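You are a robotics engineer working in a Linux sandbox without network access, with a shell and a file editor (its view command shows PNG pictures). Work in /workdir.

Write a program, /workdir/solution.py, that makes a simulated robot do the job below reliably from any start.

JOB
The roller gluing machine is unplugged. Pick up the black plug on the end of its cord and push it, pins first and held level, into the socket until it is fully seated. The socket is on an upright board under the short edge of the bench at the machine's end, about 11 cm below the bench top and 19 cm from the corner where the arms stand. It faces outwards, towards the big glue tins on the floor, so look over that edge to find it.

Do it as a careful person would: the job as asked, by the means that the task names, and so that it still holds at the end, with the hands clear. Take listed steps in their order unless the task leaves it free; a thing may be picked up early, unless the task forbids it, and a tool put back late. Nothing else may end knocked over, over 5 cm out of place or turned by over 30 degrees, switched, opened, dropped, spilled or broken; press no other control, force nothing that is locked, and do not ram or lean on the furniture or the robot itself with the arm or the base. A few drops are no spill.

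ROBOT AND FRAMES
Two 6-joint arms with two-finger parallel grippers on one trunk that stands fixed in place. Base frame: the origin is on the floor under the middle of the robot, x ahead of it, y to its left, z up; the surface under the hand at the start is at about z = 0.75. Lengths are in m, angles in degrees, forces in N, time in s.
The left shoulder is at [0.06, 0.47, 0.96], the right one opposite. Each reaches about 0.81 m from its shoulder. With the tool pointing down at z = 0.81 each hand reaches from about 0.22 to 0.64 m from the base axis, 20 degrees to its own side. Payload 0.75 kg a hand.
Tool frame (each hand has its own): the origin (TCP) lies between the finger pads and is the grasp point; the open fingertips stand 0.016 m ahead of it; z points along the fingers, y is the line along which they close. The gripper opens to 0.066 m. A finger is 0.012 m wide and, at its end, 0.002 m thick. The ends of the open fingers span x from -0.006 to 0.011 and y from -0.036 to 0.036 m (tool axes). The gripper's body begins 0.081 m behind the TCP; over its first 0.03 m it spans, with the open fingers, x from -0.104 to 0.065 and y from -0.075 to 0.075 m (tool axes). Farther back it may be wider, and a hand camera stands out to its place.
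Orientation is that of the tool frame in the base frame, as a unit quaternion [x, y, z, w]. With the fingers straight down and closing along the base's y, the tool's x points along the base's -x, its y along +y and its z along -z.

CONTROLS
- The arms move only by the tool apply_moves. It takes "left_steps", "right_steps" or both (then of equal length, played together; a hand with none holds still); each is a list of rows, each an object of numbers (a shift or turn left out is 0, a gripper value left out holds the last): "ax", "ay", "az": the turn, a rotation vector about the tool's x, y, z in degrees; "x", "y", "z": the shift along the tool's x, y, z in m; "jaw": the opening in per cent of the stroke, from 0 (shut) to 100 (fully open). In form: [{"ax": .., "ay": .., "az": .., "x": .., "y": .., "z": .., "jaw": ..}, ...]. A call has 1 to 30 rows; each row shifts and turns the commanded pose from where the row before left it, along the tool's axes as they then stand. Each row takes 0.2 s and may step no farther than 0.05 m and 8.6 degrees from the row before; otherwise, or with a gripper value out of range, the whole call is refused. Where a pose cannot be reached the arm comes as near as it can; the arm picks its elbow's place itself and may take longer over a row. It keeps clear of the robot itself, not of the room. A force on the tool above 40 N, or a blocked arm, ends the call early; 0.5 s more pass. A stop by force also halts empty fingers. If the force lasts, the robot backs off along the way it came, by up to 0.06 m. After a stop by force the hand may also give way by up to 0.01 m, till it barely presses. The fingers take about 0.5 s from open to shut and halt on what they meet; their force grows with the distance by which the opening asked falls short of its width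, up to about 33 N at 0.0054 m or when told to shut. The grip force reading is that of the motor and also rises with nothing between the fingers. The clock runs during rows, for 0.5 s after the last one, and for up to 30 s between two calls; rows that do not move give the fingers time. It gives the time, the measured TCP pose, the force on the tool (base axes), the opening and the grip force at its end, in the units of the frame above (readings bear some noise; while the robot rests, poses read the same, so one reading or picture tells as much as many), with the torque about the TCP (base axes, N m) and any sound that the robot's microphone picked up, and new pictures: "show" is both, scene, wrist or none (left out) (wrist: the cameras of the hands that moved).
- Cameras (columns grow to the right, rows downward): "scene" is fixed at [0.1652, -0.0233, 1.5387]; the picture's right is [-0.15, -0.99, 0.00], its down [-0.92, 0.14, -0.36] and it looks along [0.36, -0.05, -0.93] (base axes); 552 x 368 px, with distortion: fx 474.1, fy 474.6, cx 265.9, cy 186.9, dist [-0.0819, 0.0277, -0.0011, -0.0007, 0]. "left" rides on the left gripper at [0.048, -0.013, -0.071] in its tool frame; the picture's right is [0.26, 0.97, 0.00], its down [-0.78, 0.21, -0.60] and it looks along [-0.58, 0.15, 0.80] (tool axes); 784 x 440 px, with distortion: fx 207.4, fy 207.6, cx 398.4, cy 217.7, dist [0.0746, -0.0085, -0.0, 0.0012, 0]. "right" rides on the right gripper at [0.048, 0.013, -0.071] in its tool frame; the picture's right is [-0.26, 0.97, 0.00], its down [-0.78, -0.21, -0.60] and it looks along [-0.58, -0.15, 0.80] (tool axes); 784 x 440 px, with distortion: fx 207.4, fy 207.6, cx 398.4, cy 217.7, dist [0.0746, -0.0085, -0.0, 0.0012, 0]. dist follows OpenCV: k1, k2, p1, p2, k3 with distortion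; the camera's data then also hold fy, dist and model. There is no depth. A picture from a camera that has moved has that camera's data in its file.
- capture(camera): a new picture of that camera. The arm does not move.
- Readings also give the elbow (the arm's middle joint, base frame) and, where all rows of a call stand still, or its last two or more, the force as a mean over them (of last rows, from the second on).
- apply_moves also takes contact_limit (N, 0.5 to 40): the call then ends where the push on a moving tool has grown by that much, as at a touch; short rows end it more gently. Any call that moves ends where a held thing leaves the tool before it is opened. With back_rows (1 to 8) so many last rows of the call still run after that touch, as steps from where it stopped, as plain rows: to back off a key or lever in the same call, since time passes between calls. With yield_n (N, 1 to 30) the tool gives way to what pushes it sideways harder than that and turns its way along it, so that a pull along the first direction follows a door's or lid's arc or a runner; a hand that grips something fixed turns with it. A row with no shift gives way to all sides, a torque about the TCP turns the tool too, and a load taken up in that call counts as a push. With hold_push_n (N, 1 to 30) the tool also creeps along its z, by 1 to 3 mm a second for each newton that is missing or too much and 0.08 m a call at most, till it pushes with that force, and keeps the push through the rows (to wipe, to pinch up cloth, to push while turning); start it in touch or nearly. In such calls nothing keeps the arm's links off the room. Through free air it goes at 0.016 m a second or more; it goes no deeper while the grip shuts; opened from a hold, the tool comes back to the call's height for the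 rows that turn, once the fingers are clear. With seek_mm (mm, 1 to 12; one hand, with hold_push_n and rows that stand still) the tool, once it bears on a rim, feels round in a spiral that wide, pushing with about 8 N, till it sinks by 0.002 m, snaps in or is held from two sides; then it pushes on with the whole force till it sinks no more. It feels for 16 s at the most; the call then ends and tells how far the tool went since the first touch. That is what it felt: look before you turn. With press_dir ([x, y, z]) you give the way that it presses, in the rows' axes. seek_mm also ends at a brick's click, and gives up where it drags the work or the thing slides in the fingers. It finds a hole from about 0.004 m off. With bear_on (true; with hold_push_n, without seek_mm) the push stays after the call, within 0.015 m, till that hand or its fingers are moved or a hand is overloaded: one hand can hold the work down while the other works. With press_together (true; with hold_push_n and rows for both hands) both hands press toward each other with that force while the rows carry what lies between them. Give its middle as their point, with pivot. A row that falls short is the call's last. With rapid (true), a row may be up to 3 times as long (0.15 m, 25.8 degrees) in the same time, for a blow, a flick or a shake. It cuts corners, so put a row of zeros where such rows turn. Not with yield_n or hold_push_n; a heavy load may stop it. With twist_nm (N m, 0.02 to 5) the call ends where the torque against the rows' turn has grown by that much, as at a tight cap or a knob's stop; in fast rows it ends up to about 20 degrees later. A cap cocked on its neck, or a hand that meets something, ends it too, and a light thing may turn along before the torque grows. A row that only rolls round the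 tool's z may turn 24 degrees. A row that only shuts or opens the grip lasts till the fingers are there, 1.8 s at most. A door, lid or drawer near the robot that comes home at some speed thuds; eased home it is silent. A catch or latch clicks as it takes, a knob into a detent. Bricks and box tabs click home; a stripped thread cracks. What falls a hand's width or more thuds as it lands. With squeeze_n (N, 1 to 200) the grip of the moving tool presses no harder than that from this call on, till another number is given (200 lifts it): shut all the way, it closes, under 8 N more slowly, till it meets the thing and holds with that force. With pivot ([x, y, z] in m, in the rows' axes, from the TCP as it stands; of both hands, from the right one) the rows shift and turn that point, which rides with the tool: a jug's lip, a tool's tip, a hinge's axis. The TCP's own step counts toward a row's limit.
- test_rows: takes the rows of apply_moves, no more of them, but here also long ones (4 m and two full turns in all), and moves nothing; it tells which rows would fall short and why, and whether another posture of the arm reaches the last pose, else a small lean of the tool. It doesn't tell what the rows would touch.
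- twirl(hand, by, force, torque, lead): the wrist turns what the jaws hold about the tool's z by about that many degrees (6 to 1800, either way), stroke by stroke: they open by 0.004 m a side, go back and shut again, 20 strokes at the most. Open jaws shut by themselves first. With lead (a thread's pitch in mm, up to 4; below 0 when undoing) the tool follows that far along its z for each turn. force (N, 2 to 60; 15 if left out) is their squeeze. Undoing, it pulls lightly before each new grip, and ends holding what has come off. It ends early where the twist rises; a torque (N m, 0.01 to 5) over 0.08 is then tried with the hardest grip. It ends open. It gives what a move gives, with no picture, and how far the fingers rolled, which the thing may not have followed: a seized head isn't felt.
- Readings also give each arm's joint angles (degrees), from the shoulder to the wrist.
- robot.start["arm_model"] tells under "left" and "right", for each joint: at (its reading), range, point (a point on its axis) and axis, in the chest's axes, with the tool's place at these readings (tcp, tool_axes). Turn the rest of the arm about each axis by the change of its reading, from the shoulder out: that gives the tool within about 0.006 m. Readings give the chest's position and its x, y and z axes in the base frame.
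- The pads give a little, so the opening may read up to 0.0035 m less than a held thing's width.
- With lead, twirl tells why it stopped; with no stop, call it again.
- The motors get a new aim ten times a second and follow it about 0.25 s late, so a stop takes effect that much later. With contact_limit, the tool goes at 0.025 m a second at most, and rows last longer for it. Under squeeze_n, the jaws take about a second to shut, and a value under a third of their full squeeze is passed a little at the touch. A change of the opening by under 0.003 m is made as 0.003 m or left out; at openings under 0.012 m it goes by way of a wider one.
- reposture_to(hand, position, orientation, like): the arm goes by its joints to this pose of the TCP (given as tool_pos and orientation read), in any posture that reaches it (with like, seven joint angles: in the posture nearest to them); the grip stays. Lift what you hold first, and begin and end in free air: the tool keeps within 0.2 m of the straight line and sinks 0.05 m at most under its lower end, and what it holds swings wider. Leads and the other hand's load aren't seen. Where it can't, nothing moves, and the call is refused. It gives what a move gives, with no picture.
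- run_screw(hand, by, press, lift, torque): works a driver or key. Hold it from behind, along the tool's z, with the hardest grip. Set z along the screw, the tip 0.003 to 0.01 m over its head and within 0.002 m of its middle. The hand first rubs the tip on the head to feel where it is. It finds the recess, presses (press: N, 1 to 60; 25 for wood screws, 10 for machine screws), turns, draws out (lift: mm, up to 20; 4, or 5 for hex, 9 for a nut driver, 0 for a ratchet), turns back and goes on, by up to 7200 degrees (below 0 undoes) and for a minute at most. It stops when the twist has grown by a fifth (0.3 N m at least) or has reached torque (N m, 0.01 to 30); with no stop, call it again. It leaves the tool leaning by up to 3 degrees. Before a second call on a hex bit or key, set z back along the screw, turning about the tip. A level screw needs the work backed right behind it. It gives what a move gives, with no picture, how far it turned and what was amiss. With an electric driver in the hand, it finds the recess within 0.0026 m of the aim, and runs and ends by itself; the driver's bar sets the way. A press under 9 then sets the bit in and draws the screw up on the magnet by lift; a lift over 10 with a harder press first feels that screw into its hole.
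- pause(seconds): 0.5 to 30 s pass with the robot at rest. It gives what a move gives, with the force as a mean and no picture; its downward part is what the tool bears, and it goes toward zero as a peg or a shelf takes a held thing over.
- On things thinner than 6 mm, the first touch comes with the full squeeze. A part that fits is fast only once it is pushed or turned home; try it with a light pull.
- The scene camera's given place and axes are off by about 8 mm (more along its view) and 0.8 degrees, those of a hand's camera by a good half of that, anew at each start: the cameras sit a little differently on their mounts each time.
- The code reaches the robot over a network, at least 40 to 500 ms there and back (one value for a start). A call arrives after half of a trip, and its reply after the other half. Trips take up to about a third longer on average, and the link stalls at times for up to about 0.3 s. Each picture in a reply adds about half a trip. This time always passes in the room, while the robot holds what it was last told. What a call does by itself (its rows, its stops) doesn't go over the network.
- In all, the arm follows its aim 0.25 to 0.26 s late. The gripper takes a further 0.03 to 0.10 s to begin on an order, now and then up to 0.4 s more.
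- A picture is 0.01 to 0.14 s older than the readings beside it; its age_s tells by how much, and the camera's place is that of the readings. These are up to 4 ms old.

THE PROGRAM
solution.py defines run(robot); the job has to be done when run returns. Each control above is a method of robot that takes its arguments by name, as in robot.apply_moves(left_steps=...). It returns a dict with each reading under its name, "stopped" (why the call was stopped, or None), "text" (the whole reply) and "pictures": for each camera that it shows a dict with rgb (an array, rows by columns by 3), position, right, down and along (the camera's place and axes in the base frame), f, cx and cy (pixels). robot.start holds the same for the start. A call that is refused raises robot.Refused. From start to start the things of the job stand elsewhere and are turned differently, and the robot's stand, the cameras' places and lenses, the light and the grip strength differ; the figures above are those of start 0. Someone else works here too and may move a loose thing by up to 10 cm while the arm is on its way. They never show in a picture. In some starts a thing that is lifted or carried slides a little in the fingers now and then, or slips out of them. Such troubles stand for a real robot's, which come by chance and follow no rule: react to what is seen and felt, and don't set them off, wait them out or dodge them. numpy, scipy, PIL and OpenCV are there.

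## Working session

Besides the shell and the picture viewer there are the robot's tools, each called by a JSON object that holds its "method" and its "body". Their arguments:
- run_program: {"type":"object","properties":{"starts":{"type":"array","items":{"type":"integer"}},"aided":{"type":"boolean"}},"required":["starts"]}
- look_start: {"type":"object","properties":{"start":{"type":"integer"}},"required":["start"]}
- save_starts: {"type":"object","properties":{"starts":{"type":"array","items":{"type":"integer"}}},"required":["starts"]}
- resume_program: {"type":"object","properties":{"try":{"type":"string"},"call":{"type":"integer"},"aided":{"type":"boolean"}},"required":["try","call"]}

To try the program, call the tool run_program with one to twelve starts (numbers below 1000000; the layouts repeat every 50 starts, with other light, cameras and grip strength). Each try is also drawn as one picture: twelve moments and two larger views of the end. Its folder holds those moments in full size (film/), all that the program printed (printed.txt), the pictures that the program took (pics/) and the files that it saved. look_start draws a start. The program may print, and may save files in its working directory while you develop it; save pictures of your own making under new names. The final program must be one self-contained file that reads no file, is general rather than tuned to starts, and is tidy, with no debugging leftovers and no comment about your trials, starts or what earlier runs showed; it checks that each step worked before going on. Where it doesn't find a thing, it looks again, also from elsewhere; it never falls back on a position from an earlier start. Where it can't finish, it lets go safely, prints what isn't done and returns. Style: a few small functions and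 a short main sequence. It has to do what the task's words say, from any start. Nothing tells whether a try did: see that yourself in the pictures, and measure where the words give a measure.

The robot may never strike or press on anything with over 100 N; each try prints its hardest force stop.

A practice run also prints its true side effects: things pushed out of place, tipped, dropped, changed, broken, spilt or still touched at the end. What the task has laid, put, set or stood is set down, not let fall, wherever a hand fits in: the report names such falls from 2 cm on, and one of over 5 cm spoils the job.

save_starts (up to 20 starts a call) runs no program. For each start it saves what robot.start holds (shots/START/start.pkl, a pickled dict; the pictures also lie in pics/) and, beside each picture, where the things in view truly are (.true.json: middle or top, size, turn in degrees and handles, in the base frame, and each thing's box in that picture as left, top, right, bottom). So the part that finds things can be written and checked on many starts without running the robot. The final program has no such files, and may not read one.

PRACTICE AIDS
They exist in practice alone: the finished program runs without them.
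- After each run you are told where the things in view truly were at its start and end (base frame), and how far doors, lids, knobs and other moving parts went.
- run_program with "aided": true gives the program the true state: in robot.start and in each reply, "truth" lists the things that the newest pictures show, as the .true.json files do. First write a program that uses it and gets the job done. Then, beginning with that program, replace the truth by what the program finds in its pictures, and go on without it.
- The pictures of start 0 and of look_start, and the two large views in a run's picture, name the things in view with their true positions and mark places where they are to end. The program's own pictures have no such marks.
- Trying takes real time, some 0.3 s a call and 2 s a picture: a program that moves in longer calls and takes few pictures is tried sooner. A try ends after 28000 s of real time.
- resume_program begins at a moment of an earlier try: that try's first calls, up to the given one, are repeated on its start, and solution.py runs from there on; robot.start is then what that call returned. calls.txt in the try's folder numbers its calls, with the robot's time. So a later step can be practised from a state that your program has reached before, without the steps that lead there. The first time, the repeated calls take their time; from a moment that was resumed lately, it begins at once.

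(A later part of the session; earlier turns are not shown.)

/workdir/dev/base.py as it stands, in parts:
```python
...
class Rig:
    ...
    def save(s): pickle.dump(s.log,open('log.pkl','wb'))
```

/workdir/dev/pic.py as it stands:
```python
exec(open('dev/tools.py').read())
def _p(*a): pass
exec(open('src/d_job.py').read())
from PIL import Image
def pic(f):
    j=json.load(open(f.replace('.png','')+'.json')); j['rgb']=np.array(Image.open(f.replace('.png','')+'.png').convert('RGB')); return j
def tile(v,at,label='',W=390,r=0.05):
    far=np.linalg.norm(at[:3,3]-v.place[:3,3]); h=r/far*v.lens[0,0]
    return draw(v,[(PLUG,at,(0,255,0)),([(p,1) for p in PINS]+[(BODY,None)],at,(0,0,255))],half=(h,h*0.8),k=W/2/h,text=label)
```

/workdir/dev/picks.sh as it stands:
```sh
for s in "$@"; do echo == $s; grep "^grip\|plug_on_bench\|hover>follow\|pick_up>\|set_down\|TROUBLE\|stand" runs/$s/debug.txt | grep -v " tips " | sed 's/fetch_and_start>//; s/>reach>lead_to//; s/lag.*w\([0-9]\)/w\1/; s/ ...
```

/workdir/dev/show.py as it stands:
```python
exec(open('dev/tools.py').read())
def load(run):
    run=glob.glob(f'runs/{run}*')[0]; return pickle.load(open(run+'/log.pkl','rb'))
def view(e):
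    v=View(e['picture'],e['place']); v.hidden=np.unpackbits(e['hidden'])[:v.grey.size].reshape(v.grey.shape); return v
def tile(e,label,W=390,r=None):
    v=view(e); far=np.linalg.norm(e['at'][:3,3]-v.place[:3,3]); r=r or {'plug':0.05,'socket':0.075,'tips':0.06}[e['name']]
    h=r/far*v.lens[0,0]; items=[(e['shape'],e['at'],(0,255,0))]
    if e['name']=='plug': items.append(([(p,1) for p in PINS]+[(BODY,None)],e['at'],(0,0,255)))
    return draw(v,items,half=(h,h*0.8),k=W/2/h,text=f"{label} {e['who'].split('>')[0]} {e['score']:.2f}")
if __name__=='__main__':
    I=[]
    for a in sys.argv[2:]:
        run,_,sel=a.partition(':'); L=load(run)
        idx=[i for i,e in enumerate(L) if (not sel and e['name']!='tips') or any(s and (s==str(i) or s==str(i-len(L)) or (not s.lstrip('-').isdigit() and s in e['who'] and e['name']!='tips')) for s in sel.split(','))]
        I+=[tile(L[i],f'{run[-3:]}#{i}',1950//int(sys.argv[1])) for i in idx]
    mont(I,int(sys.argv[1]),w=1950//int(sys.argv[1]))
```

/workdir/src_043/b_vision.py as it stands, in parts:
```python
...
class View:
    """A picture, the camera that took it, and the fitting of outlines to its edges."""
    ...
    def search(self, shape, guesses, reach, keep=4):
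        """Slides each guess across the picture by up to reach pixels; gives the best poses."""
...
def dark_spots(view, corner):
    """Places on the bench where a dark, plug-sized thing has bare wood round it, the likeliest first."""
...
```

View /tmp/a.png

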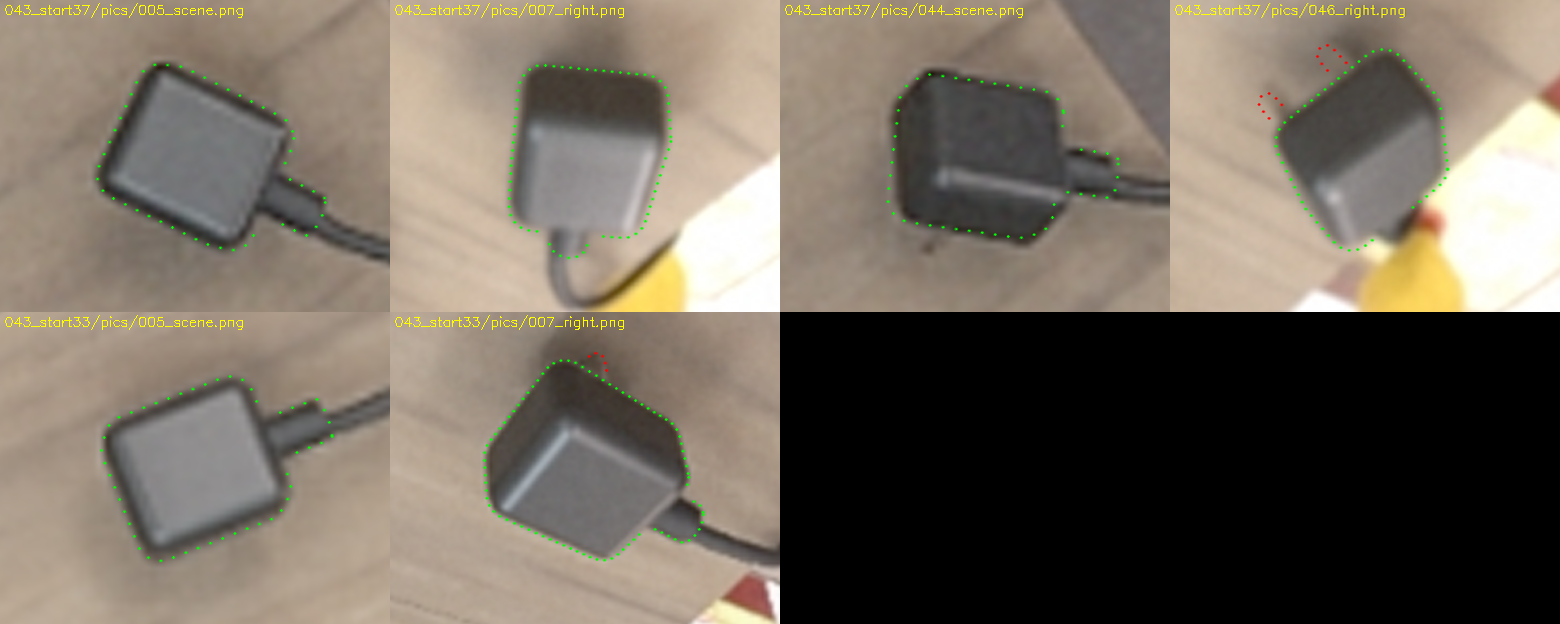

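```bash
cd /workdir && cat > dev/sides.py <<'E'
import glob,re,sys,numpy as np
for r in sorted(sum([glob.glob(f'runs/{p}_start*') for p in sys.argv[1:]],[])):
    try: L=open(r+'/debug.txt').read().split('\n')
    except: continue
    for i,l in enumerate(L):
        if l.startswith('grip'):
            v=[np.array(x.split(),float) for x in re.findall(r'\[([^\]]*)\]',l)]
            side=np.degrees(np.arcsin(v[0][0]/16))
            if abs(side)<2: continue
            w=[];o=[];t=''
            for m in L[i+1:]:
                if m.startswith(('TROUBLE','grip')): t=m[:40];break
                if 'pick_up' in m and ' right p' in m and float(re.search(r' w([\d.]+)',m)[1])<50: w.append(re.search(r' w([\d.]+)',m)[1])
                if 'plug_on_offer' in m and not o: o.append(re.search(r' d (\[.*?\])',m)[1])
            print(r[5:],round(side),v[1],w,o,t)
E
python dev/sides.py '03[5-9]' '04*'; grep -h "pick_up>take" runs/042_*/debug.txt | grep -o " w[0-9.]*" | tr -d '\n'
cat > /tmp/t.py <<'E'
exec(open('dev/pic.py').read())
v=View(pic('runs/043_start33/pics/037_scene')); print(dark_spots(v,np.array([0.29,-0.002])))
v=View(pic('runs/043_start33/pics/039_right')); print(dark_spots(v,np.array([0.29,-0.002])))
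im=Image.new('RGB',(1656,736))
im.paste(Image.open('runs/043_start33/pics/037_scene.png').resize((1104,736)),(0,0))
im.paste(Image.open('runs/043_start37/pics/044_scene.png'),(1104,0))
im.paste(Image.open('runs/043_start33/pics/005_scene.png'),(1104,368))
im.save('/tmp/a.png')
E
python /tmp/t.py
```

```text
035_start109 6 [-0.1 -0.2 -1. ] ['36.3', '36.3', '36.3', '36.3'] ['[ 17.5  -7.7 -18.4   2.8  -1.4  -1.8]'] 
035_start13 -6 [ 0.1 -0.5 -0.9] ['36.0', '36.0', '0.0'] [] TROUBLE the plug left the right hand
035_start3 12 [-0.2  0.7 -0.7] ['36.3', '38.2', '0.0', '0.0'] [] TROUBLE the plug left the right hand
035_start4 6 [-0.1  0.  -1. ] ['35.9', '35.9', '35.9', '35.9', '35.9', '35.9', '35.9', '35.3'] ['[-1.5 -4.8  0.2  3.8  0.8  5.4]'] 
035_start8 12 [-0.2  0.7 -0.7] ['36.6', '36.6', '36.6', '36.6'] [] TROUBLE the plug had to be stood up firs
035_start8 -6 [ 0.1 -0.5 -0.9] ['42.6'] [] TROUBLE the plug was not gripped
035_start8 -6 [ 0.1 -0.3 -0.9] ['36.0', '36.0', '36.0', '36.0'] ['[ -4.2  -8.3  17.2 -12.3   6.   -8.8]'] 
036_start109 6 [-0.1 -0.2 -1. ] ['36.3', '36.3', '36.3', '36.3'] ['[ 17.7  -6.8 -17.    3.8  -1.4  -2.1]'] 
036_start13 -6 [ 0.1 -0.3 -0.9] ['36.3', '36.3', '36.1', '35.4'] ['[-1.  -2.3 -6.  -1.9  2.6  0.2]'] 
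036_start3 12 [-0.2  0.  -1. ] ['38.4', '38.4', '38.3', '38.3'] ['[  1.6  -4.    6.5   5.8 -10.6  -1.5]'] 
036_start4 6 [-0.1  0.  -1. ] [] [] TROUBLE the right hand met something
036_start4 6 [-0.1  0.  -1. ] ['35.9', '37.0', '0.0', '0.0', '0.0', '0.0'] [] TROUBLE the plug left the right hand
036_start4 6 [-0.1 -0.3 -0.9] ['36.2', '36.2', '35.6', '35.5'] ['[  3.2  -5.1 -11.    4.3   0.4   7.8]'] 
036_start8 -6 [ 0.1 -0.3 -0.9] ['35.3', '35.3', '35.3', '35.3'] ['[  2.1  -3.    5.2  -6.3   4.3 -14.3]'] 
036_start9 -6 [ 0.1 -0.7 -0.7] ['35.5', '35.5', '35.4', '35.4'] ['[ 15.6  -9.8 -12.4   2.8   0.7  -9. ]'] 
037_start109 6 [-0.1 -0.2 -1. ] ['36.3', '36.3', '36.3', '36.3'] ['[ 19.   -5.3 -16.4   3.1  -2.   -2.2]'] 
037_start29 -12 [ 0.2 -0.5 -0.8] [] [] TROUBLE the plug is not where it should 
038_start159 6 [-0.1 -0.2 -1. ] ['35.8', '35.3', '35.3', '35.3'] ['[ 18.2  -3.9 -19.5   2.3  -0.9  -5.6]'] 
038_start3 12 [-0.2  0.7 -0.7] ['36.4', '36.4', '36.9', '36.9'] [] TROUBLE the plug had to be stood up firs
038_start3 12 [-0.2  0.  -1. ] ['37.7', '37.6', '36.9', '36.9'] ['[ 1.5 -5.2 -0.2 -5.4 -5.3  1.4]'] 
039_start109 6 [-0.1 -0.2 -1. ] ['36.3', '36.3', '36.3', '36.3'] ['[ 18.2  -7.6 -16.8   3.3  -1.4  -1.7]'] 
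039_start129 -6 [ 0.1  0.7 -0.7] [] [] TROUBLE the plug is not where it should 
039_start79 6 [-0.1 -0.7 -0.7] ['36.0', '0.0'] [] TROUBLE the plug was not lifted
039_start79 -12 [ 0.2 -0.7 -0.7] ['40.6'] [] TROUBLE the plug was not gripped
040_start201 6 [-0.1 -0.3 -0.9] ['36.4', '36.4', '35.6', '35.6'] ['[ 9.3 -5.2 -4.7  0.1 -3.3  2.7]'] 
040_start202 -6 [ 0.1 -0.5 -0.9] ['36.0', '36.0', '36.0', '36.0'] ['[-17.2   3.    7.9  -2.6   0.6   2.7]'] 
040_start204 6 [-0.1  0.  -1. ] [] [] TROUBLE the right hand met something
040_start204 12 [-0.2  0.  -1. ] ['37.8', '37.8', '37.8', '37.8'] ['[-0.3 -5.5 -4.2  5.5 -3.8  7.3]'] 
040_start213 -6 [ 0.1 -0.5 -0.9] ['36.2', '36.2', '36.2', '36.2'] ['[-0.  -3.1 -6.9 -0.8  4.3 -1.5]'] 
041_start218 -12 [ 0.2 -0.3 -0.9] ['37.4', '36.3', '37.6', '36.3'] ['[-22.2   2.1   6.2  16.7   1.   -1.3]'] 
041_start219 12 [-0.2 -0.3 -0.9] ['37.3', '0.0', '0.0'] [] TROUBLE the plug left the right hand
041_start220 12 [-0.2 -0.7 -0.7] ['37.1', '36.9', '36.9', '36.8'] ['[ 11.7  -5.8 -31.7   0.9  -1.1   6.6]'] TROUBLE the pins did not go into the hol
041_start220 6 [-0.1 -0.7 -0.7] ['36.0', '36.0', '36.0', '36.0'] ['[ 12.   -1.5 -23.3  -0.8   0.4   6.4]'] TROUBLE the plug sits askew in the left 
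041_start220 -6 [ 0.1 -0.7 -0.7] [] [] grip [ 0.  17.4  3.2] [ 0.  -0.7 -0.7] [
041_start220 -12 [ 0.2 -0.3 -0.9] ['36.9', '36.7', '35.4', '35.4'] ['[  8.7  -5.4 -19.2  -7.    3.2   0.2]'] TROUBLE the plug sits askew in the left 
041_start220 -12 [ 0.2 -0.5 -0.8] [] [] TROUBLE the plug is not where it should 
041_start220 -12 [ 0.2 -0.5 -0.8] [] [] TROUBLE the plug is not where it should 
041_start224 -12 [ 0.2 -0.3 -0.9] ['37.0', '37.0', '37.3', '37.3'] ['[-3.1  0.6  0.9 -1.1  6.6 -4.1]'] 
042_start201 6 [-0.1 -0.3 -0.9] ['36.1', '36.1', '36.1', '36.1'] ['[ 8.6 -5.4 -1.6 -1.6 -5.   2.4]'] 
042_start209 6 [-0.1 -0.2 -1. ] ['36.3', '36.3', '36.3', '36.3'] ['[ 16.1  -7.8 -12.9   2.6  -1.1  -0.9]'] 
044_start33 -12 [ 0.2 -0.5 -0.8] ['37.4', '37.0', '0.0'] [] TROUBLE the plug left the right hand
044_start33 12 [-0.2  0.  -1. ] [] [] TROUBLE the plug is not where it should 
044_start33 12 [-0.2  0.  -1. ] [] [] TROUBLE the plug is not where it should 
044_start33 6 [-0.1  0.  -1. ] [] [] TROUBLE the plug is not where it should 
044_start34 6 [-0.1 -0.3 -0.9] ['35.7', '35.7', '35.7', '35.3'] ['[  5.2   1.5  -7.3 -10.5  -1.7  -1.5]'] 
 w36.1 w35.1 w36.3 w35.1 w35.0 w35.0 w35.1 w35.0 w35.1 w35.0 w35.0 w35.0 w35.2 w35.1[]
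[[ 0.472 -0.012  0.775]
 [ 0.624 -0.15   0.775]]
```

View /tmp/a.png

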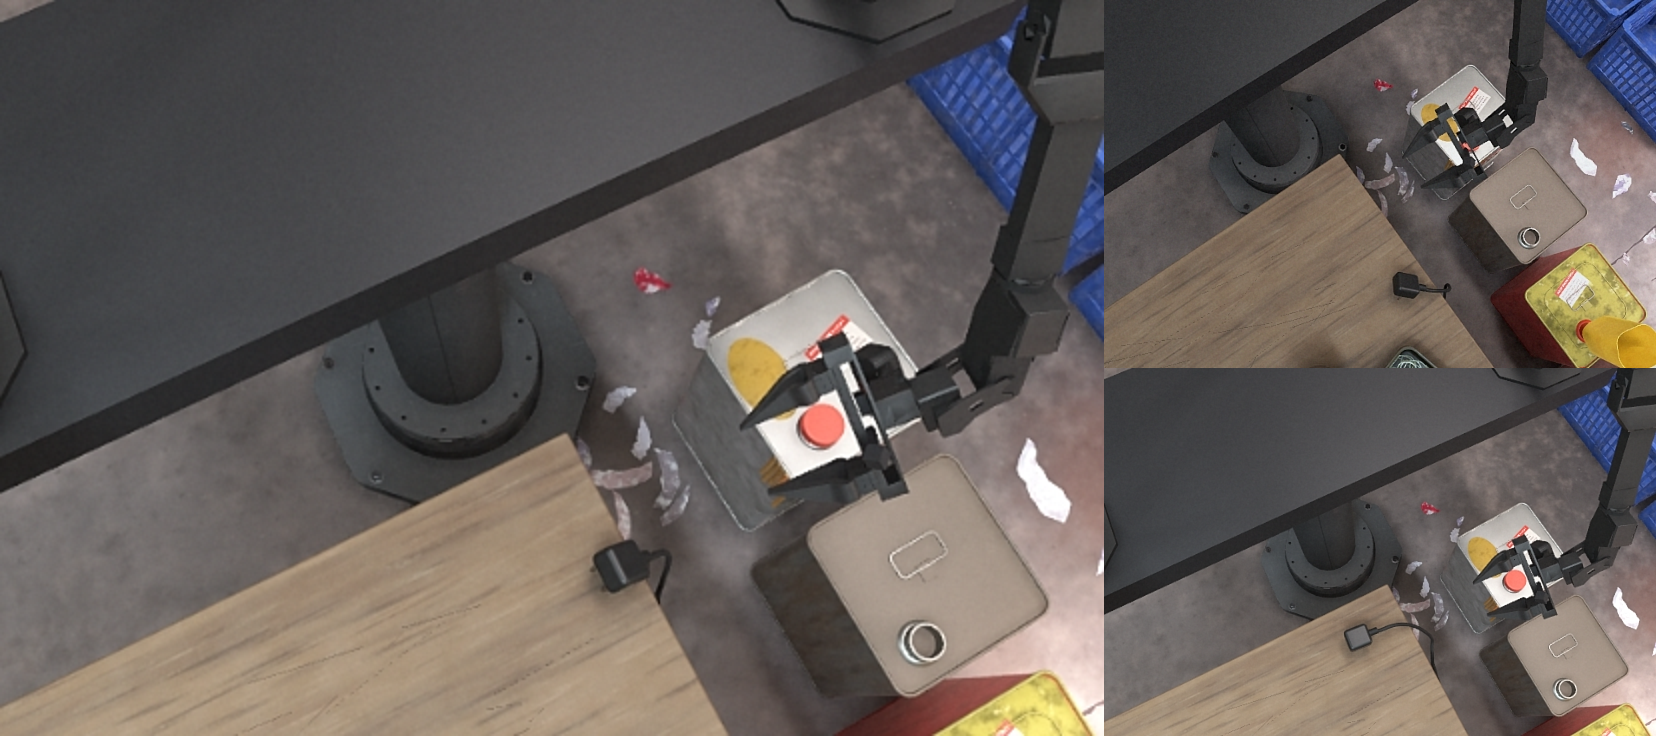

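```bash
cd /workdir && sed -i 's/if abs(side)<2: continue/if (abs(side)<2)!=bool(os.environ.get("SQ")): continue/; s/^import glob/import os,glob/' dev/sides.py && SQ=1 python dev/sides.py '03[5-9]' '04*' | sed "s/\['\[.*\]'\]//" > /tmp/sq.txt; wc -l /tmp/sq.txt; grep -v "\] \[\] \[\]" /tmp/sq.txt | wc -l; grep "'0.0'" /tmp/sq.txt; for r in 044_start33 041_start219 036_start4 044_start37; do sh dev/picks.sh $r | head -22 | cut -c1-200; done
```

```text
63 /tmp/sq.txt
62
035_start13 0 [ 0.  -0.3 -0.9] ['35.0', '0.0'] [] TROUBLE the plug was not lifted
036_start29 0 [ 0.  -0.5 -0.9] ['35.1', '35.1', '0.0'] [] TROUBLE the plug left the right hand
037_start129 0 [ 0.  -0.3 -0.9] ['35.0', '35.0', '0.0'] [] TROUBLE the plug left the right hand
042_start211 0 [ 0.  -0.7 -0.7] ['35.1', '0.0', '0.0'] [] TROUBLE the plug left the right hand
042_start227 0 [ 0.  -0.5 -0.9] ['35.0', '0.0', '0.0'] [] TROUBLE the plug left the right hand
042_start227 0 [ 0.  -0.5 -0.9] ['35.0', '0.0'] [] TROUBLE the plug was not lifted
== 044_start33
c4 t8 #4 find_plug>plug_on_bench plug 0.72 at [408.9 -65.4 778.6] [175.7 7.4 1.1] T[407. -79. 771.] y175.0 t4
c6 t13 #6 find_plug>plug_on_bench plug 0.81 at [408.3 -77.7 782.3] [171.4 2.9 -0.6] T[407. -79. 771.] y175.0 t4
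c6 t13 #7 find_plug>plug_on_bench plug 0.81 at [408.2 -77.7 782.5] [171.1 3.7 -1. ] T[407. -79. 771.] y175.0 t4
grip [-3.3 9.2 9.1] [ 0.2 -0.5 -0.8] [ 37.3 40.7 86.7 37.6 48.9 -70.7] [ 31.5 47.1 66.1 32.9 61.8 -88.2] True
 c7 pick_up right p[428.5 -73.7 902.2] q[ 37.3 28.5 87. 37.5 49. -70.5] w66.0 F[-13.2 -9.5 0.2] 
 c8 pick_up>hover>go right p[411.8 -86.6 843.7] q[ 37.3 35.1 85.7 34.8 53.8 -65.9] w66.0 F[-11.4 -8.6 1.8] 
c9 t21 #9 pick_up>hover>follow plug 0.86 at [406. -78.2 780.4] [172.1 3.7 -0.7] T[407. -79. 771.] y175.0 t4
 c10 pick_up>hover>go right p[409.7 -86.5 811.7] q[ 37.5 38.4 86.5 36.2 50.9 -69.5] w66.0 F[2.6 1.3 5.9] 
c11 t24 #11 pick_up>hover>follow plug 0.79 at [406.2 -77.9 780.5] [172.2 4.2 -0.2] T[407. -79. 771.] y175.0 t4
 c12 pick_up>go right p[407.7 -86.2 789.9] q[ 37.8 40.7 86.9 36.9 48.5 -70.8] w66.0 F[1.6 0. 5. ] 
 c13 pick_up>take>grip right p[407.3 -85.9 788.6] q[ 37.9 40.8 87. 37. 48.3 -70.9] w37.4 F[-3.4 -3.5 5.7] 
 c14 pick_up>go right p[405.5 -87. 823.7] q[ 37.9 36.7 86.8 34.8 52.2 -67.5] w37.0 F[ 1.3 1.3 -10. ] 
 !! 15 pick_up>drive stopped in row 4 (right hand): the held thing left the tool; the commanded pose is now the measured one None []
 c15 pick_up right p[467.2 -81.6 872.7] q[ 34. 38.8 73.4 33.7 58.7 -80.3] w0.0 F[5.4 4.8 1.2] 
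TROUBLE the plug left the right hand
c28 t56 #16 find_plug>plug_on_bench plug 0.74 at [429.4 8.1 775.8] [177.6 39.5 1.1] T[426. -12. 766.] y179.0 t45
c30 t62 #18 find_plug>plug_on_bench plug 0.47 at [429.7 -2.3 772.7] [-165.5 30.2 1.9] T[426. -12. 766.] y179.0 t45
c30 t62 #19 find_plug>plug_on_bench plug 0.55 at [ 661.4 -193.6 781.8] [44. 29.3 25.2] T[426. -12. 766.] y179.0 t45
c30 t62 #20 find_plug>plug_on_bench plug 0.45 at [422.7 -4.6 783.3] [-10.8 -41.3 -8.8] T[426. -12. 766.] y179.0 t45
c32 t68 #22 find_plug>plug_on_bench plug 0.66 at [434.5 -4.9 778.6] [ -8.9 -41.6 -3.8] T[426. -12. 766.] y179.0 t45
grip [ 0. -5.2 7.4] [ 0. 0.7 -0.7] [ 51.5 60.6 42.5 -0.7 72.5 -32.1] [ 31. 38.1 100.4 103.4 32.9 -129.7] False
== 041_start219
c4 t9 #4 find_plug>plug_on_bench plug 0.76 at [ 420.5 -115.2 776.4] [-99.1 0.1 -0.1] 
c6 t15 #6 find_plug>plug_on_bench plug 0.79 at [ 419.5 -105. 782.6] [-97.1 1. -0.3] 
c6 t15 #7 find_plug>plug_on_bench plug 0.59 at [ 573.3 -120.1 805.7] [44.8 17.3 27.2] 
c6 t15 #8 find_plug>plug_on_bench plug 0.79 at [ 419.5 -104.9 782.5] [-97.2 1.1 -0.5] 
grip [3.3 6.5 9.7] [-0.2 -0.3 -0.9] [ 36.6 47.6 70.4 22.8 69.2 -143.8] [ 38.4 35.2 85.5 23. 53.4 -79.5] True
 c7 pick_up right p[444.1 -95.8 899.3] q[ 36.6 35.8 70.5 22.4 69.3 -143.6] w65.9 F[-18.2 -12.2 -1.8] 
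 c8 pick_up>hover>go right p[ 425.4 -109.3 841.7] q[ 36.6 42.9 69. 21.8 74.7 -141.2] w65.9 F[-18.9 -14.2 0.7] 
c9 t26 #10 pick_up>hover>follow plug 0.84 at [ 420.2 -106.5 779.6] [-97.5 3.4 1.3] 
 c10 pick_up>hover>go right p[ 426.4 -110.9 809.9] q[ 36.6 43.8 73.7 22.4 66.8 -144.1] w65.9 F[3.6 2.4 4.9] 
c11 t29 #12 pick_up>hover>follow plug 0.78 at [ 419.4 -107.7 780. ] [-97.2 4. 0.1] 
 c12 pick_up>go right p[ 424.1 -112.1 788. ] q[ 37. 45.8 74.4 21.8 64.6 -144.4] w65.9 F[-0.3 -0.9 5.1] 
 c13 pick_up>go right p[ 425. -111.4 791.2] q[ 37. 45.7 73.8 21.7 65.2 -144.7] w65.9 F[-4.3 -3.4 -6.4] 
 c14 pick_up>take>grip right p[ 425.1 -111.3 791.4] q[ 37. 45.7 73.8 21.7 65.3 -144.6] w37.3 F[-2.5 -1.6 -2. ] 
 !! 15 pick_up>go>drive stopped in row 3 (right hand): the held thing left the tool; the commanded pose is now the measured one None []
 c15 pick_up>go right p[ 425.3 -111.7 828.3] q[ 37. 42.2 72.6 20.7 69.8 -142.9] w0.0 F[7.3 5.2 1. ] 
 !! 16 pick_up>drive stopped in row 1 (right hand): the held thing left the tool; the commanded pose is now the measured one None []
 c16 pick_up right p[ 425.5 -111.9 825.3] q[ 37. 42.3 73.1 20.8 69. -139.9] w0.0 F[ 0.8 1.6 -1.2] 
TROUBLE the plug left the right hand
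c29 t71 #17 find_plug>plug_on_bench plug 0.74 at [ 418.4 -122.1 776.2] [-109. -1.2 -0.4] 
c31 t78 #19 find_plug>plug_on_bench plug 0.77 at [ 417.4 -111.3 782.2] [-107.9 2.3 -0.6] 
c31 t78 #20 find_plug>plug_on_bench plug 0.78 at [ 417.4 -111.4 782.3] [-108.4 2.9 -2. ] 
== 036_start4
c4 t9 #4 find_plug>plug_on_bench plug 0.73 at [503.1 -58.2 777.1] [-124.9 -1.5 0.8] T[511. -56. 771.] y-125.0 t1
c6 t16 #6 find_plug>plug_on_bench plug 0.77 at [513.6 -62.9 777.1] [-132.9 -5.4 -0.3] T[511. -56. 771.] y-125.0 t1
c6 t16 #7 find_plug>plug_on_bench plug 0.78 at [513.5 -63. 777.3] [-131.4 -6.8 -0.6] T[511. -56. 771.] y-125.0 t1
grip [1.7 7. 9.9] [-0.1 0. -1. ] [38.6 65.4 33.6 7.8 77. 78.8] [ 49.7 49.7 55.6 0. 74.7 124.7] True
 c7 pick_up right p[535.7 -55.1 911.9] q[38.7 54. 33.3 7.8 77.2 78.4] w66.0 F[-28.1 -22.1 -5.8] 
 c8 pick_up>hover>go right p[520.8 -68.4 833.8] q[38.5 63.8 27.8 7.9 84. 79.7] w66.0 F[-28.1 -23.1 -0.5] 
c9 t26 #9 pick_up>hover>follow plug 0.80 at [511.5 -57.4 782.8] [-129.6 -4.7 -0.5] T[511. -56. 771.] y-125.0 t1
 c10 pick_up>hover>go right p[518.6 -58.7 824.6] q[40. 64.1 28.9 6. 81.2 79. ] w66.0 F[16. 13.1 2.2] 
c11 t29 #11 pick_up>hover>follow plug 0.81 at [510.7 -58.2 782.4] [-129.7 -5.8 -0.1] T[511. -56. 771.] y-125.0 t1
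 c12 pick_up>go right p[518.8 -61.2 797.3] q[39.5 65.3 31.7 7. 77.6 78.1] w66.0 F[6.8 6.4 5.9] 
 c13 pick_up>go right p[518.5 -63.4 792.2] q[39.4 65.7 31.9 7. 77.6 78.2] w66.0 F[14.3 11.7 -2.7] 
 c14 pick_up>go right p[518.6 -63.2 792.2] q[39.4 65.8 31.7 7. 77.7 78.2] w66.0 F[19.5 15.5 -5. ] 
 !! 15 pick_up>go>drive stopped in row 1 (right hand): the force on the tool passed its limit at 40 N (the readings are from after the stop); the comm
 c15 pick_up>go right p[519.4 -62.1 797.5] q[39.4 65.5 31.2 7. 78. 78.2] w66.0 F[4.8 4.3 3.2] 
TROUBLE the right hand met something
c31 t69 #16 find_plug>plug_on_bench plug 0.72 at [503.2 -58.2 777.3] [-124.9 -1.7 0.7] T[511. -56. 771.] y-125.0 t1
c33 t75 #18 find_plug>plug_on_bench plug 0.76 at [514.2 -63. 776. ] [-132.7 -5.4 -0.1] T[511. -56. 771.] y-125.0 t1
c33 t75 #19 find_plug>plug_on_bench plug 0.77 at [514.2 -63. 776. ] [-131.1 -7. 0.1] T[511. -56. 771.] y-125.0 t1
grip [1.7 7. 9.9] [-0.1 0. -1. ] [38.5 64.7 35.3 8.3 75.3 78.1] [ 49.7 49.7 55.6 0. 74.7 124.7] True
 c34 pick_up right p[538.1 -58. 912.5] q[38.3 52.6 36.1 8. 75. 77.6] w66.0 F[-30. -22.7 -5.8] 
 c35 pick_up>hover>go right p[522.2 -68.9 836.1] q[38.3 62.4 30.1 8.1 82.3 79. ] w66.0 F[-19.4 -16.1 0.9] 
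== 044_start37
c4 t8 #4 find_plug>plug_on_bench plug 0.71 at [572.1 -8.2 779. ] [119.6 19.2 1.7] T[582. -6. 771.] y119.0 t1
c6 t15 #6 find_plug>plug_on_bench plug 0.70 at [579. -9.7 781.3] [113.8 2.4 -1.8] T[582. -6. 771.] y119.0 t1
c6 t15 #7 find_plug>plug_on_bench plug 0.60 at [ 652.9 -139.1 775.3] [34.5 23.3 33. ] T[582. -6. 771.] y119.0 t1
c6 t15 #8 find_plug>plug_on_bench plug 0.70 at [577.5 -11. 783.5] [115.2 5.3 -5.1] T[582. -6. 771.] y119.0 t1
grip [0. 9.4 9.4] [ 0. -0.5 -0.9] [42.5 68.7 28.8 -3.5 57.5 20.2] [ 36.3 51.9 56.7 31.4 63.4 -81.1] True
 c7 pick_up right p[586. -4.5 938.1] q[42.2 57.2 27.8 -2.8 58.6 19.5] w66.0 F[-19.9 -18.7 -1.2] 
 c8 pick_up>hover>go right p[568.3 -15.3 841.9] q[42.6 65.6 25.7 -3.2 63.9 19.6] w66.0 F[-17.2 -16.2 1.2] 
c9 t26 #10 pick_up>hover>follow plug 0.82 at [579.1 -8.4 779.9] [114.8 2.2 -5.7] T[582. -6. 771.] y119.0 t1
 c10 pick_up>hover>go right p[570.7 -13.4 802.6] q[42.7 65.7 33.8 -3.9 53.6 20.6] w66.0 F[28.2 24.5 -6. ] 
c11 t29 #12 pick_up>hover>follow plug 0.77 at [583.1 -12.7 779.7] [115.2 2.2 -7.1] T[582. -6. 771.] y119.0 t1
 c12 pick_up>go right p[575.1 -15.6 793.5] q[41.9 65.3 36.7 -2.5 49.4 19.9] w66.0 F[27.8 24.8 -6.8] 
 c13 pick_up>go right p[574.6 -15.6 788.4] q[41.9 65.3 37.7 -2.3 48.2 19.6] w66.0 F[6.4 5.6 3.2] 
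 c14 pick_up>go right p[573.5 -18. 784.8] q[41.8 65.5 37.9 -2.4 48.5 19.9] w66.0 F[-18. -16.2 3.7] 
 c15 pick_up>go right p[575.5 -17.9 788.8] q[41.8 65.8 36.4 -2.4 49.8 19.9] w66.0 F[-23.8 -21.7 3.9] 
 c16 pick_up>take>grip right p[575.9 -18.1 788.9] q[41.7 66. 35.9 -2.1 50.2 19.6] w35.0 F[-16.1 -13.5 2.9] 
 c17 pick_up>go right p[577. -18.8 825.1] q[41.6 64.1 32.7 -2.1 55.8 19.5] w35.0 F[ 0.1 0.8 -8.4] 
 c18 pick_up right p[498.3 -39. 898.9] q[ 36. 45.6 56. 30.7 63.2 -80.7] w35.0 F[21.3 16.5 -2.6] 
 c19 pick_up right p[480.1 -42.8 826.2] q[ 36.6 51.9 57.3 31.2 63. -80.8] w35.0 F[-7.2 -7.2 1.6] 
```

```bash
cd /workdir && for r in 044_start30 044_start34; do grep -E "plug [01]\.|TROUBLE|^grip" runs/$r/debug.txt | grep -v offer | sed 's/fetch_and_start>//; s/ d \[.*s)//' | cut -c1-200 | head -15; done; cat /tmp/sw.py; python - <<'E'
import json,glob
f=sorted(glob.glob('/workdir/shots/3/pics/*scene*true.json'))[0]
d=json.load(open(f)); d=d if isinstance(d,list) else d.get('things',d)
for t in d: print(t)
E
```

```text
c4 t8 #4 find_plug>plug_on_bench plug 0.65 at [382.5 -19.9 775.9] [-146.1   29.3    1.7] T[395. -12. 766.] y-153.0 t45
c6 t13 #6 find_plug>plug_on_bench plug 0.65 at [389.8 -11.  774.6] [118.6  16.2  34. ] T[395. -12. 766.] y-153.0 t45
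c6 t13 #7 find_plug>plug_on_bench plug 0.77 at [393.2  -7.6 768.6] [-149.8   42.    -1.2] T[395. -12. 766.] y-153.0 t45
grip [ 0.  -5.2  7.4] [ 0.   0.7 -0.7] [ 53.3  57.3  51.1   3.2  71.3 -67.2] [  36.8   30.2  117.8  123.7   33.5 -148.3] False
c9 t22 #9 pick_up>hover>follow plug 0.64 at [390.7  -8.  771.8] [ 29.4 -43.7   2.3] T[395. -12. 766.] y-153.0 t45
c9 t22 #10 pick_up>hover>follow plug 0.64 at [390.8  -8.  771.9] [ 29.2 -43.7   2.2] T[395. -12. 766.] y-153.0 t45
c11 t26 #12 pick_up>hover>follow plug 0.65 at [391.9  -7.7 771.9] [ 28.7 -42.4   1.4] T[395. -12. 766.] y-153.0 t45
c11 t26 #13 pick_up>hover>follow plug 0.67 at [393.  -10.6 768.9] [ 33.1 -63.3   6. ] T[395. -12. 766.] y-153.0 t45
TROUBLE the plug had to be stood up first
c35 t76 #18 find_plug>plug_on_bench plug 0.72 at [405.1 -97.8 777. ] [-172.2   -8.5   -1.2] T[412. -82. 771.] y-174.0 t4
c37 t81 #20 find_plug>plug_on_bench plug 0.76 at [410.7 -85.9 780.4] [-175.2   -3.     0.5] T[412. -82. 771.] y-174.0 t4
c37 t81 #21 find_plug>plug_on_bench plug 0.76 at [410.7 -85.9 780.4] [-174.1   -4.6    0.2] T[412. -82. 771.] y-174.0 t4
grip [ 0.   6.7 10.1] [ 0.  -0.3 -0.9] [ 39.3  37.9  91.1  31.6  41.2 -79. ] [ 39.9  35.2  85.5  22.8  52.9 -78. ] True
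c40 t88 #23 pick_up>hover>follow plug 0.85 at [412.7 -83.7 782.4] [-172.9   -5.5    0.1] T[412. -82. 771.] y-174.0 t4
c42 t91 #25 pick_up>hover>follow plug 0.82 at [413.3 -84.  782.8] [-173.1   -6.1    0.4] T[412. -82. 771.] y-174.0 t4
c4 t8 #4 find_plug>plug_on_bench plug 0.71 at [439.  -37.9 776.6] [-9.5 -4.3 -0.7] T[436. -42. 771.] y-11.0 t1
c6 t14 #6 find_plug>plug_on_bench plug 0.67 at [435.4 -38.9 782. ] [170.6   4.7   0.5] T[436. -42. 771.] y-11.0 t1
c6 t14 #7 find_plug>plug_on_bench plug 0.73 at [435.2 -38.9 782.2] [-10.8  -7.4  -2.2] T[436. -42. 771.] y-11.0 t1
grip [ 0.  -1.4  9.4] [ 0.   0.5 -0.9] [ 45.2  43.5  79.   17.3  38.8 -46.5] [  40.6   26.1  112.7   81.2   19.4 -103.4] False
c9 t21 #9 pick_up>hover>follow plug 0.85 at [431.6 -40.2 779.3] [-8.6 -4.3 -1.9] T[436. -42. 771.] y-11.0 t1
c11 t24 #11 pick_up>hover>follow plug 0.74 at [428.3 -37.9 778.6] [-7.7 -1.5 -1.5] T[436. -42. 771.] y-11.0 t1
TROUBLE the plug had to be stood up first
c31 t64 #16 find_plug>plug_on_bench plug 0.67 at [412.5 -93.3 777.2] [-15.7  25.7  -3.1] T[411. -93. 770.] y-19.0 t31
c33 t69 #18 find_plug>plug_on_bench plug 0.53 at [ 410.7 -121.8  751.5] [152.4  30.   -7.4] T[411. -93. 770.] y-19.0 t31
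c33 t69 #19 find_plug>plug_on_bench plug 0.60 at [ 574.  -112.5  803.7] [46.  16.6 28. ] T[411. -93. 770.] y-19.0 t31
c33 t69 #20 find_plug>plug_on_bench plug 0.66 at [410.1 -91.7 776. ] [-11.7  26.8  -8.7] T[411. -93. 770.] y-19.0 t31
grip [ 1.7  6.6 10. ] [-0.1 -0.3 -0.9] [ 46.6  40.6  82.2   2.3  50.1 150. ] [ 40.6  33.6  88.4  23.2  51.4 -78. ] True
c36 t79 #22 pick_up>hover>follow plug 0.70 at [408.7 -96.8 778. ] [-11.8  25.8 -11.2] T[411. -93. 770.] y-19.0 t31
c38 t81 #24 pick_up>hover>follow plug 0.68 at [407.4 -94.6 778.3] [-11.4  25.8 -11.7] T[411. -93. 770.] y-19.0 t31
c58 t116 #30 hand_over>check_hold>follow plug 0.86 at [397.7 -96.6 816.4] [-165.2  -10.1   -2.1] T[404. -94. 814.] y-165.0 t10
import pickle,sys,numpy as np
sys.path.insert(0,'/tmp'); import sol; from sol import *
np.set_printoptions(precision=0,suppress=True,linewidth=200)
st=pickle.load(open('shots/0/start.pkl','rb')); R=Chain(st,'right')
scene=View(st['pictures']['scene'])
sol.clutter_round=lambda v,s: np.zeros(v.grey.shape,np.uint8)
for sock,xy in (((0.48,0.048),(0.515,-0.05)),((0.48,0.048),(0.445,0.02)),((0.43,-0.052),(0.31,-0.22))):
    meeting=shift(sock[0]-0.06,sock[1]-0.1,0.82)@HAND_OVER
    print(xy)
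    for yaw in range(-180,180,30):
        out=[]
        for tilt in (0,27,-45):
            plug=shift(*xy,0.778)@turn(z=yaw)@turn(x=tilt)
            try:
                g,h,take,give,room=choose_body_grip(R,plug,meeting,scene)
                out.append(f'j2 {take[1]:3.0f} el {take[2]:3.0f} j5 {take[4]:3.0f} lean {np.degrees(np.arctan2(-g[1,2],-g[2,2])):4.0f} {"R" if room else "-"}')
            except Trouble: out.append('OUT'.ljust(32))
        print(f'{yaw:5d}',' | '.join(out))
{'name': 'roller gluing machine plug', 'centre': [0.443, -0.06, 0.766], 'size': [0.036, 0.04, 0.043], 'yaw': -55.0, 'tilt': 45, 'foot_top_z': [0.737, 0.795], 'box': [308, 242, 335, 266]}
{'name': 'socket', 'centre': [0.48, -0.002, 0.64], 'size': [0.084, 0.084, 0.022], 'yaw': -180.0, 'tilt': 90, 'foot_top_z': [0.598, 0.682]}
{'name': 'wooden mallet', 'centre': [0.744, -0.316, 0.804], 'size': [0.399, 0.078, 0.12], 'yaw': 151.0, 'tilt': 3, 'foot_top_z': [0.733, 0.874], 'box': [328, 372, 368, 386]}
{'name': 'roller gluing machine cord', 'centre': [0.576, 0.002, 0.661], 'corners': [[0.392, 0.023, 0.744], [0.388, -0.067, 0.805], [0.86, -0.015, 0.686], [0.86, -0.015, 0.686]], 'top_z': 0.809, 'box': [286, 196, 366, 257]}
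{'name': 'tangle of rubber bands', 'centre': [0.665, -0.12, 0.769], 'size': [0.08, 0.057, 0.031], 'yaw': 105.0, 'tilt': 0, 'foot_top_z': [0.754, 0.785], 'box': [397, 329, 442, 383]}
```

{"method": "save_starts", "body": {"starts": [30,31,32,33,34,35,36,37,38,39]}}

```text
shots/30: start.pkl, pics/000_scene.true.json, pics/000_right.true.json, pics/000_left.true.json
shots/31: start.pkl, pics/000_scene.true.json, pics/000_right.true.json, pics/000_left.true.json
shots/32: start.pkl, pics/000_scene.true.json, pics/000_right.true.json, pics/000_left.true.json
shots/33: start.pkl, pics/000_scene.true.json, pics/000_right.true.json, pics/000_left.true.json
shots/34: start.pkl, pics/000_scene.true.json, pics/000_right.true.json, pics/000_left.true.json
shots/35: start.pkl, pics/000_scene.true.json, pics/000_right.true.json, pics/000_left.true.json
shots/36: start.pkl, pics/000_scene.true.json, pics/000_right.true.json, pics/000_left.true.json
shots/37: start.pkl, pics/000_scene.true.json, pics/000_right.true.json, pics/000_left.true.json
shots/38: start.pkl, pics/000_scene.true.json, pics/000_right.true.json, pics/000_left.true.json
shots/39: start.pkl, pics/000_scene.true.json, pics/000_right.true.json, pics/000_left.true.json
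```

```bash
cd /workdir && python - <<'E'
import json,glob
for s in range(40):
    T={}
    for f in glob.glob(f'shots/{s}/pics/*true.json'):
        d=json.load(open(f)); d=d if isinstance(d,list) else d.get('things',d)
        for t in d: T[t['name']]=t
    p=T.get('roller gluing machine plug'); k=T.get('socket')
    print(s, k and k['centre'][:2], p and k and [round((a-b)*1000) for a,b in zip(p['centre'][:2],k['centre'])], p and (p['yaw'],p['tilt']), end=' | ' if s%2==0 else '\n')
T={}
for f in glob.glob(f'shots/3/pics/*true.json')+glob.glob('shots/34/pics/*true.json'):
    d=json.load(open(f)); d=d if isinstance(d,list) else d.get('things',d)
    for t in d: T[t['name']]=t
for t in T.values(): print(t['name'],t['centre'],t.get('size'),t.get('yaw'))
E
cat dev/survey2.py | head -40
```

```text
0 [0.53, -0.002] [-63, -83] (-4.0, 21) | 1 [0.48, -0.002] [13, -83] (-123.0, 4)
2 [0.43, 0.048] [45, -85] (89.0, 0) | 3 [0.48, -0.002] [-37, -58] (-55.0, 45)
4 [0.48, 0.048] [31, -104] (-125.0, 1) | 5 [0.48, -0.002] [12, -130] (168.0, 0)
6 [0.48, -0.002] [2, -87] (101.0, 0) | 7 [0.43, -0.002] [17, -168] (151.0, 5)
8 [0.48, -0.002] [-84, -39] (-54.0, 45) | 9 [0.53, -0.052] [-7, -83] (-85.0, 6)
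10 [0.43, -0.052] [-104, -126] (14.0, 27) | 11 [0.43, -0.052] [27, -140] (68.0, 25)
12 [0.43, -0.002] [22, -165] (116.0, 14) | 13 [0.48, 0.048] [-84, -130] (-163.0, 1)
14 [0.48, -0.002] [3, -45] (91.0, 0) | 15 [0.48, -0.002] [-103, -30] (8.0, 27)
16 [0.53, -0.002] [-11, -172] (170.0, 3) | 17 [0.43, -0.002] [-37, -74] (-167.0, 5)
18 [0.48, 0.048] [-35, -28] (49.0, 1) | 19 [0.48, -0.002] [-60, -107] (-99.0, 4)
20 [0.43, -0.002] [-120, -75] (-84.0, 30) | 21 [0.48, -0.052] [-11, -97] (87.0, 4)
22 [0.48, -0.002] [-53, -119] (57.0, 27) | 23 [0.48, -0.002] [25, -134] (46.0, 28)
24 [0.48, -0.002] [-90, -95] (95.0, 2) | 25 [0.43, -0.002] [-15, -72] (102.0, 0)
26 [0.48, 0.048] [14, -183] (-157.0, 7) | 27 [0.48, -0.052] [-102, -113] (64.0, 27)
28 [0.43, 0.048] [-104, -104] (26.0, 29) | 29 [0.53, -0.052] [27, -191] (115.0, 9)
30 [0.48, -0.002] [-85, -10] (-153.0, 45) | 31 [0.48, -0.052] [-61, -133] (162.0, 0)
32 [0.53, -0.002] [-30, -160] (171.0, 1) | 33 [0.53, -0.002] [-123, -77] (175.0, 4)
34 [0.48, -0.002] [-44, -40] (-11.0, 1) | 35 [0.48, 0.048] [-17, -99] (13.0, 31)
36 [0.43, -0.002] [-15, -123] (162.0, 0) | 37 [0.53, 0.048] [52, -54] (119.0, 1)
38 [0.48, 0.048] [15, -153] (35.0, 26) | 39 [0.43, -0.002] [-102, -96] (-141.0, 4)
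roller gluing machine plug [0.436, -0.042, 0.771] [0.036, 0.04, 0.043] -11.0
socket [0.48, -0.002, 0.64] [0.084, 0.084, 0.022] -180.0
wooden mallet [0.744, -0.316, 0.804] [0.399, 0.078, 0.12] 151.0
roller gluing machine cord [0.576, 0.002, 0.661] None None
tangle of rubber bands [0.665, -0.12, 0.769] [0.08, 0.057, 0.031] 105.0
import sys,time
exec(open('dev/show.py').read().split("if __name__")[0])
from multiprocessing import Pool
R3=[turn(x=t) for t in (-45,0,28)]
R5=R3+[turn(x=25)@turn(y=r) for r in (30,-30)]
ypr=lambda T: np.round(Rotation.from_matrix(T[:3,:3]).as_euler('ZXY',degrees=True))
def pob(view,corner,spread,rests,expected=None,mode=0):
    turns=[turn(z=yaw)@r for yaw in range(0,360,20) for r in rests]
    fits=[view.find(PLUG,shift(*spot),spread,(15,4,10),turns) for spot in dark_spots(view,corner)[:3]]
    out=[]
    for m in mode:
        f=list(fits)
        if expected is not None:
            if m==0: s,p=view.find(PLUG,expected,0.03,(8,8,8))
            else: s,p=view.find(PLUG,shift(*expected[:3,3])@turn(z=heading(expected)),0.03,(8,8,8),rests)
            f.append((s+0.05,p))
        s,p=best(f)
        out.append(None if s<0.55 else p@turn(z=180*(p[2,1]>np.sin(np.radians(37)))))
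    return out
def job(d):
    try: L=pickle.load(open(d+'/log.pkl','rb'))
    except: return []
    res=[];sc=hd=None;sock=None
    for i,e in enumerate(L):
        if e['name']=='socket' and 'find_socket' in e['who']: sock=e['at']
        if 'plug_on_bench' in e['who']:
            if e['picture']['rgb'].shape[1]==552: sc=e;hd=None
            else: hd=e
        if 'pick_up>follow' in e['who'] and e['args'][0][0]<0.015 and hd is not None and e['score']>0.65:
            corner=sock[:2,3]-(0.19,0); vs,vh=view(sc),view(hd); o=[]
            a=pob(vs,corner,0.008,R3,mode=[0])[0]; o+=pob(vh,corner,0.025,R3,a,[0])
            b=pob(vs,corner,0.008,R5,mode=[0])[0]; o+=pob(vh,corner,0.025,R5,b,[0,1]); o+=pob(vh,corner,0.025,R5,a,[0])
            err=[999 if p is None else round(np.linalg.norm(between(e['at'],p)[3:])) for p in o]
            res.append((d[5:],i,ypr(e['at']),err)); hd=None
    return res
if __name__=='__main__':
    cv2.setNumThreads(1)
    ds=[d for n in sys.argv[1:] for d in sorted(glob.glob(f'runs/{n}*'))]
    with Pool(2) as P:
        A=[r for rs in P.map(job,ds,1) for r in rs]
```

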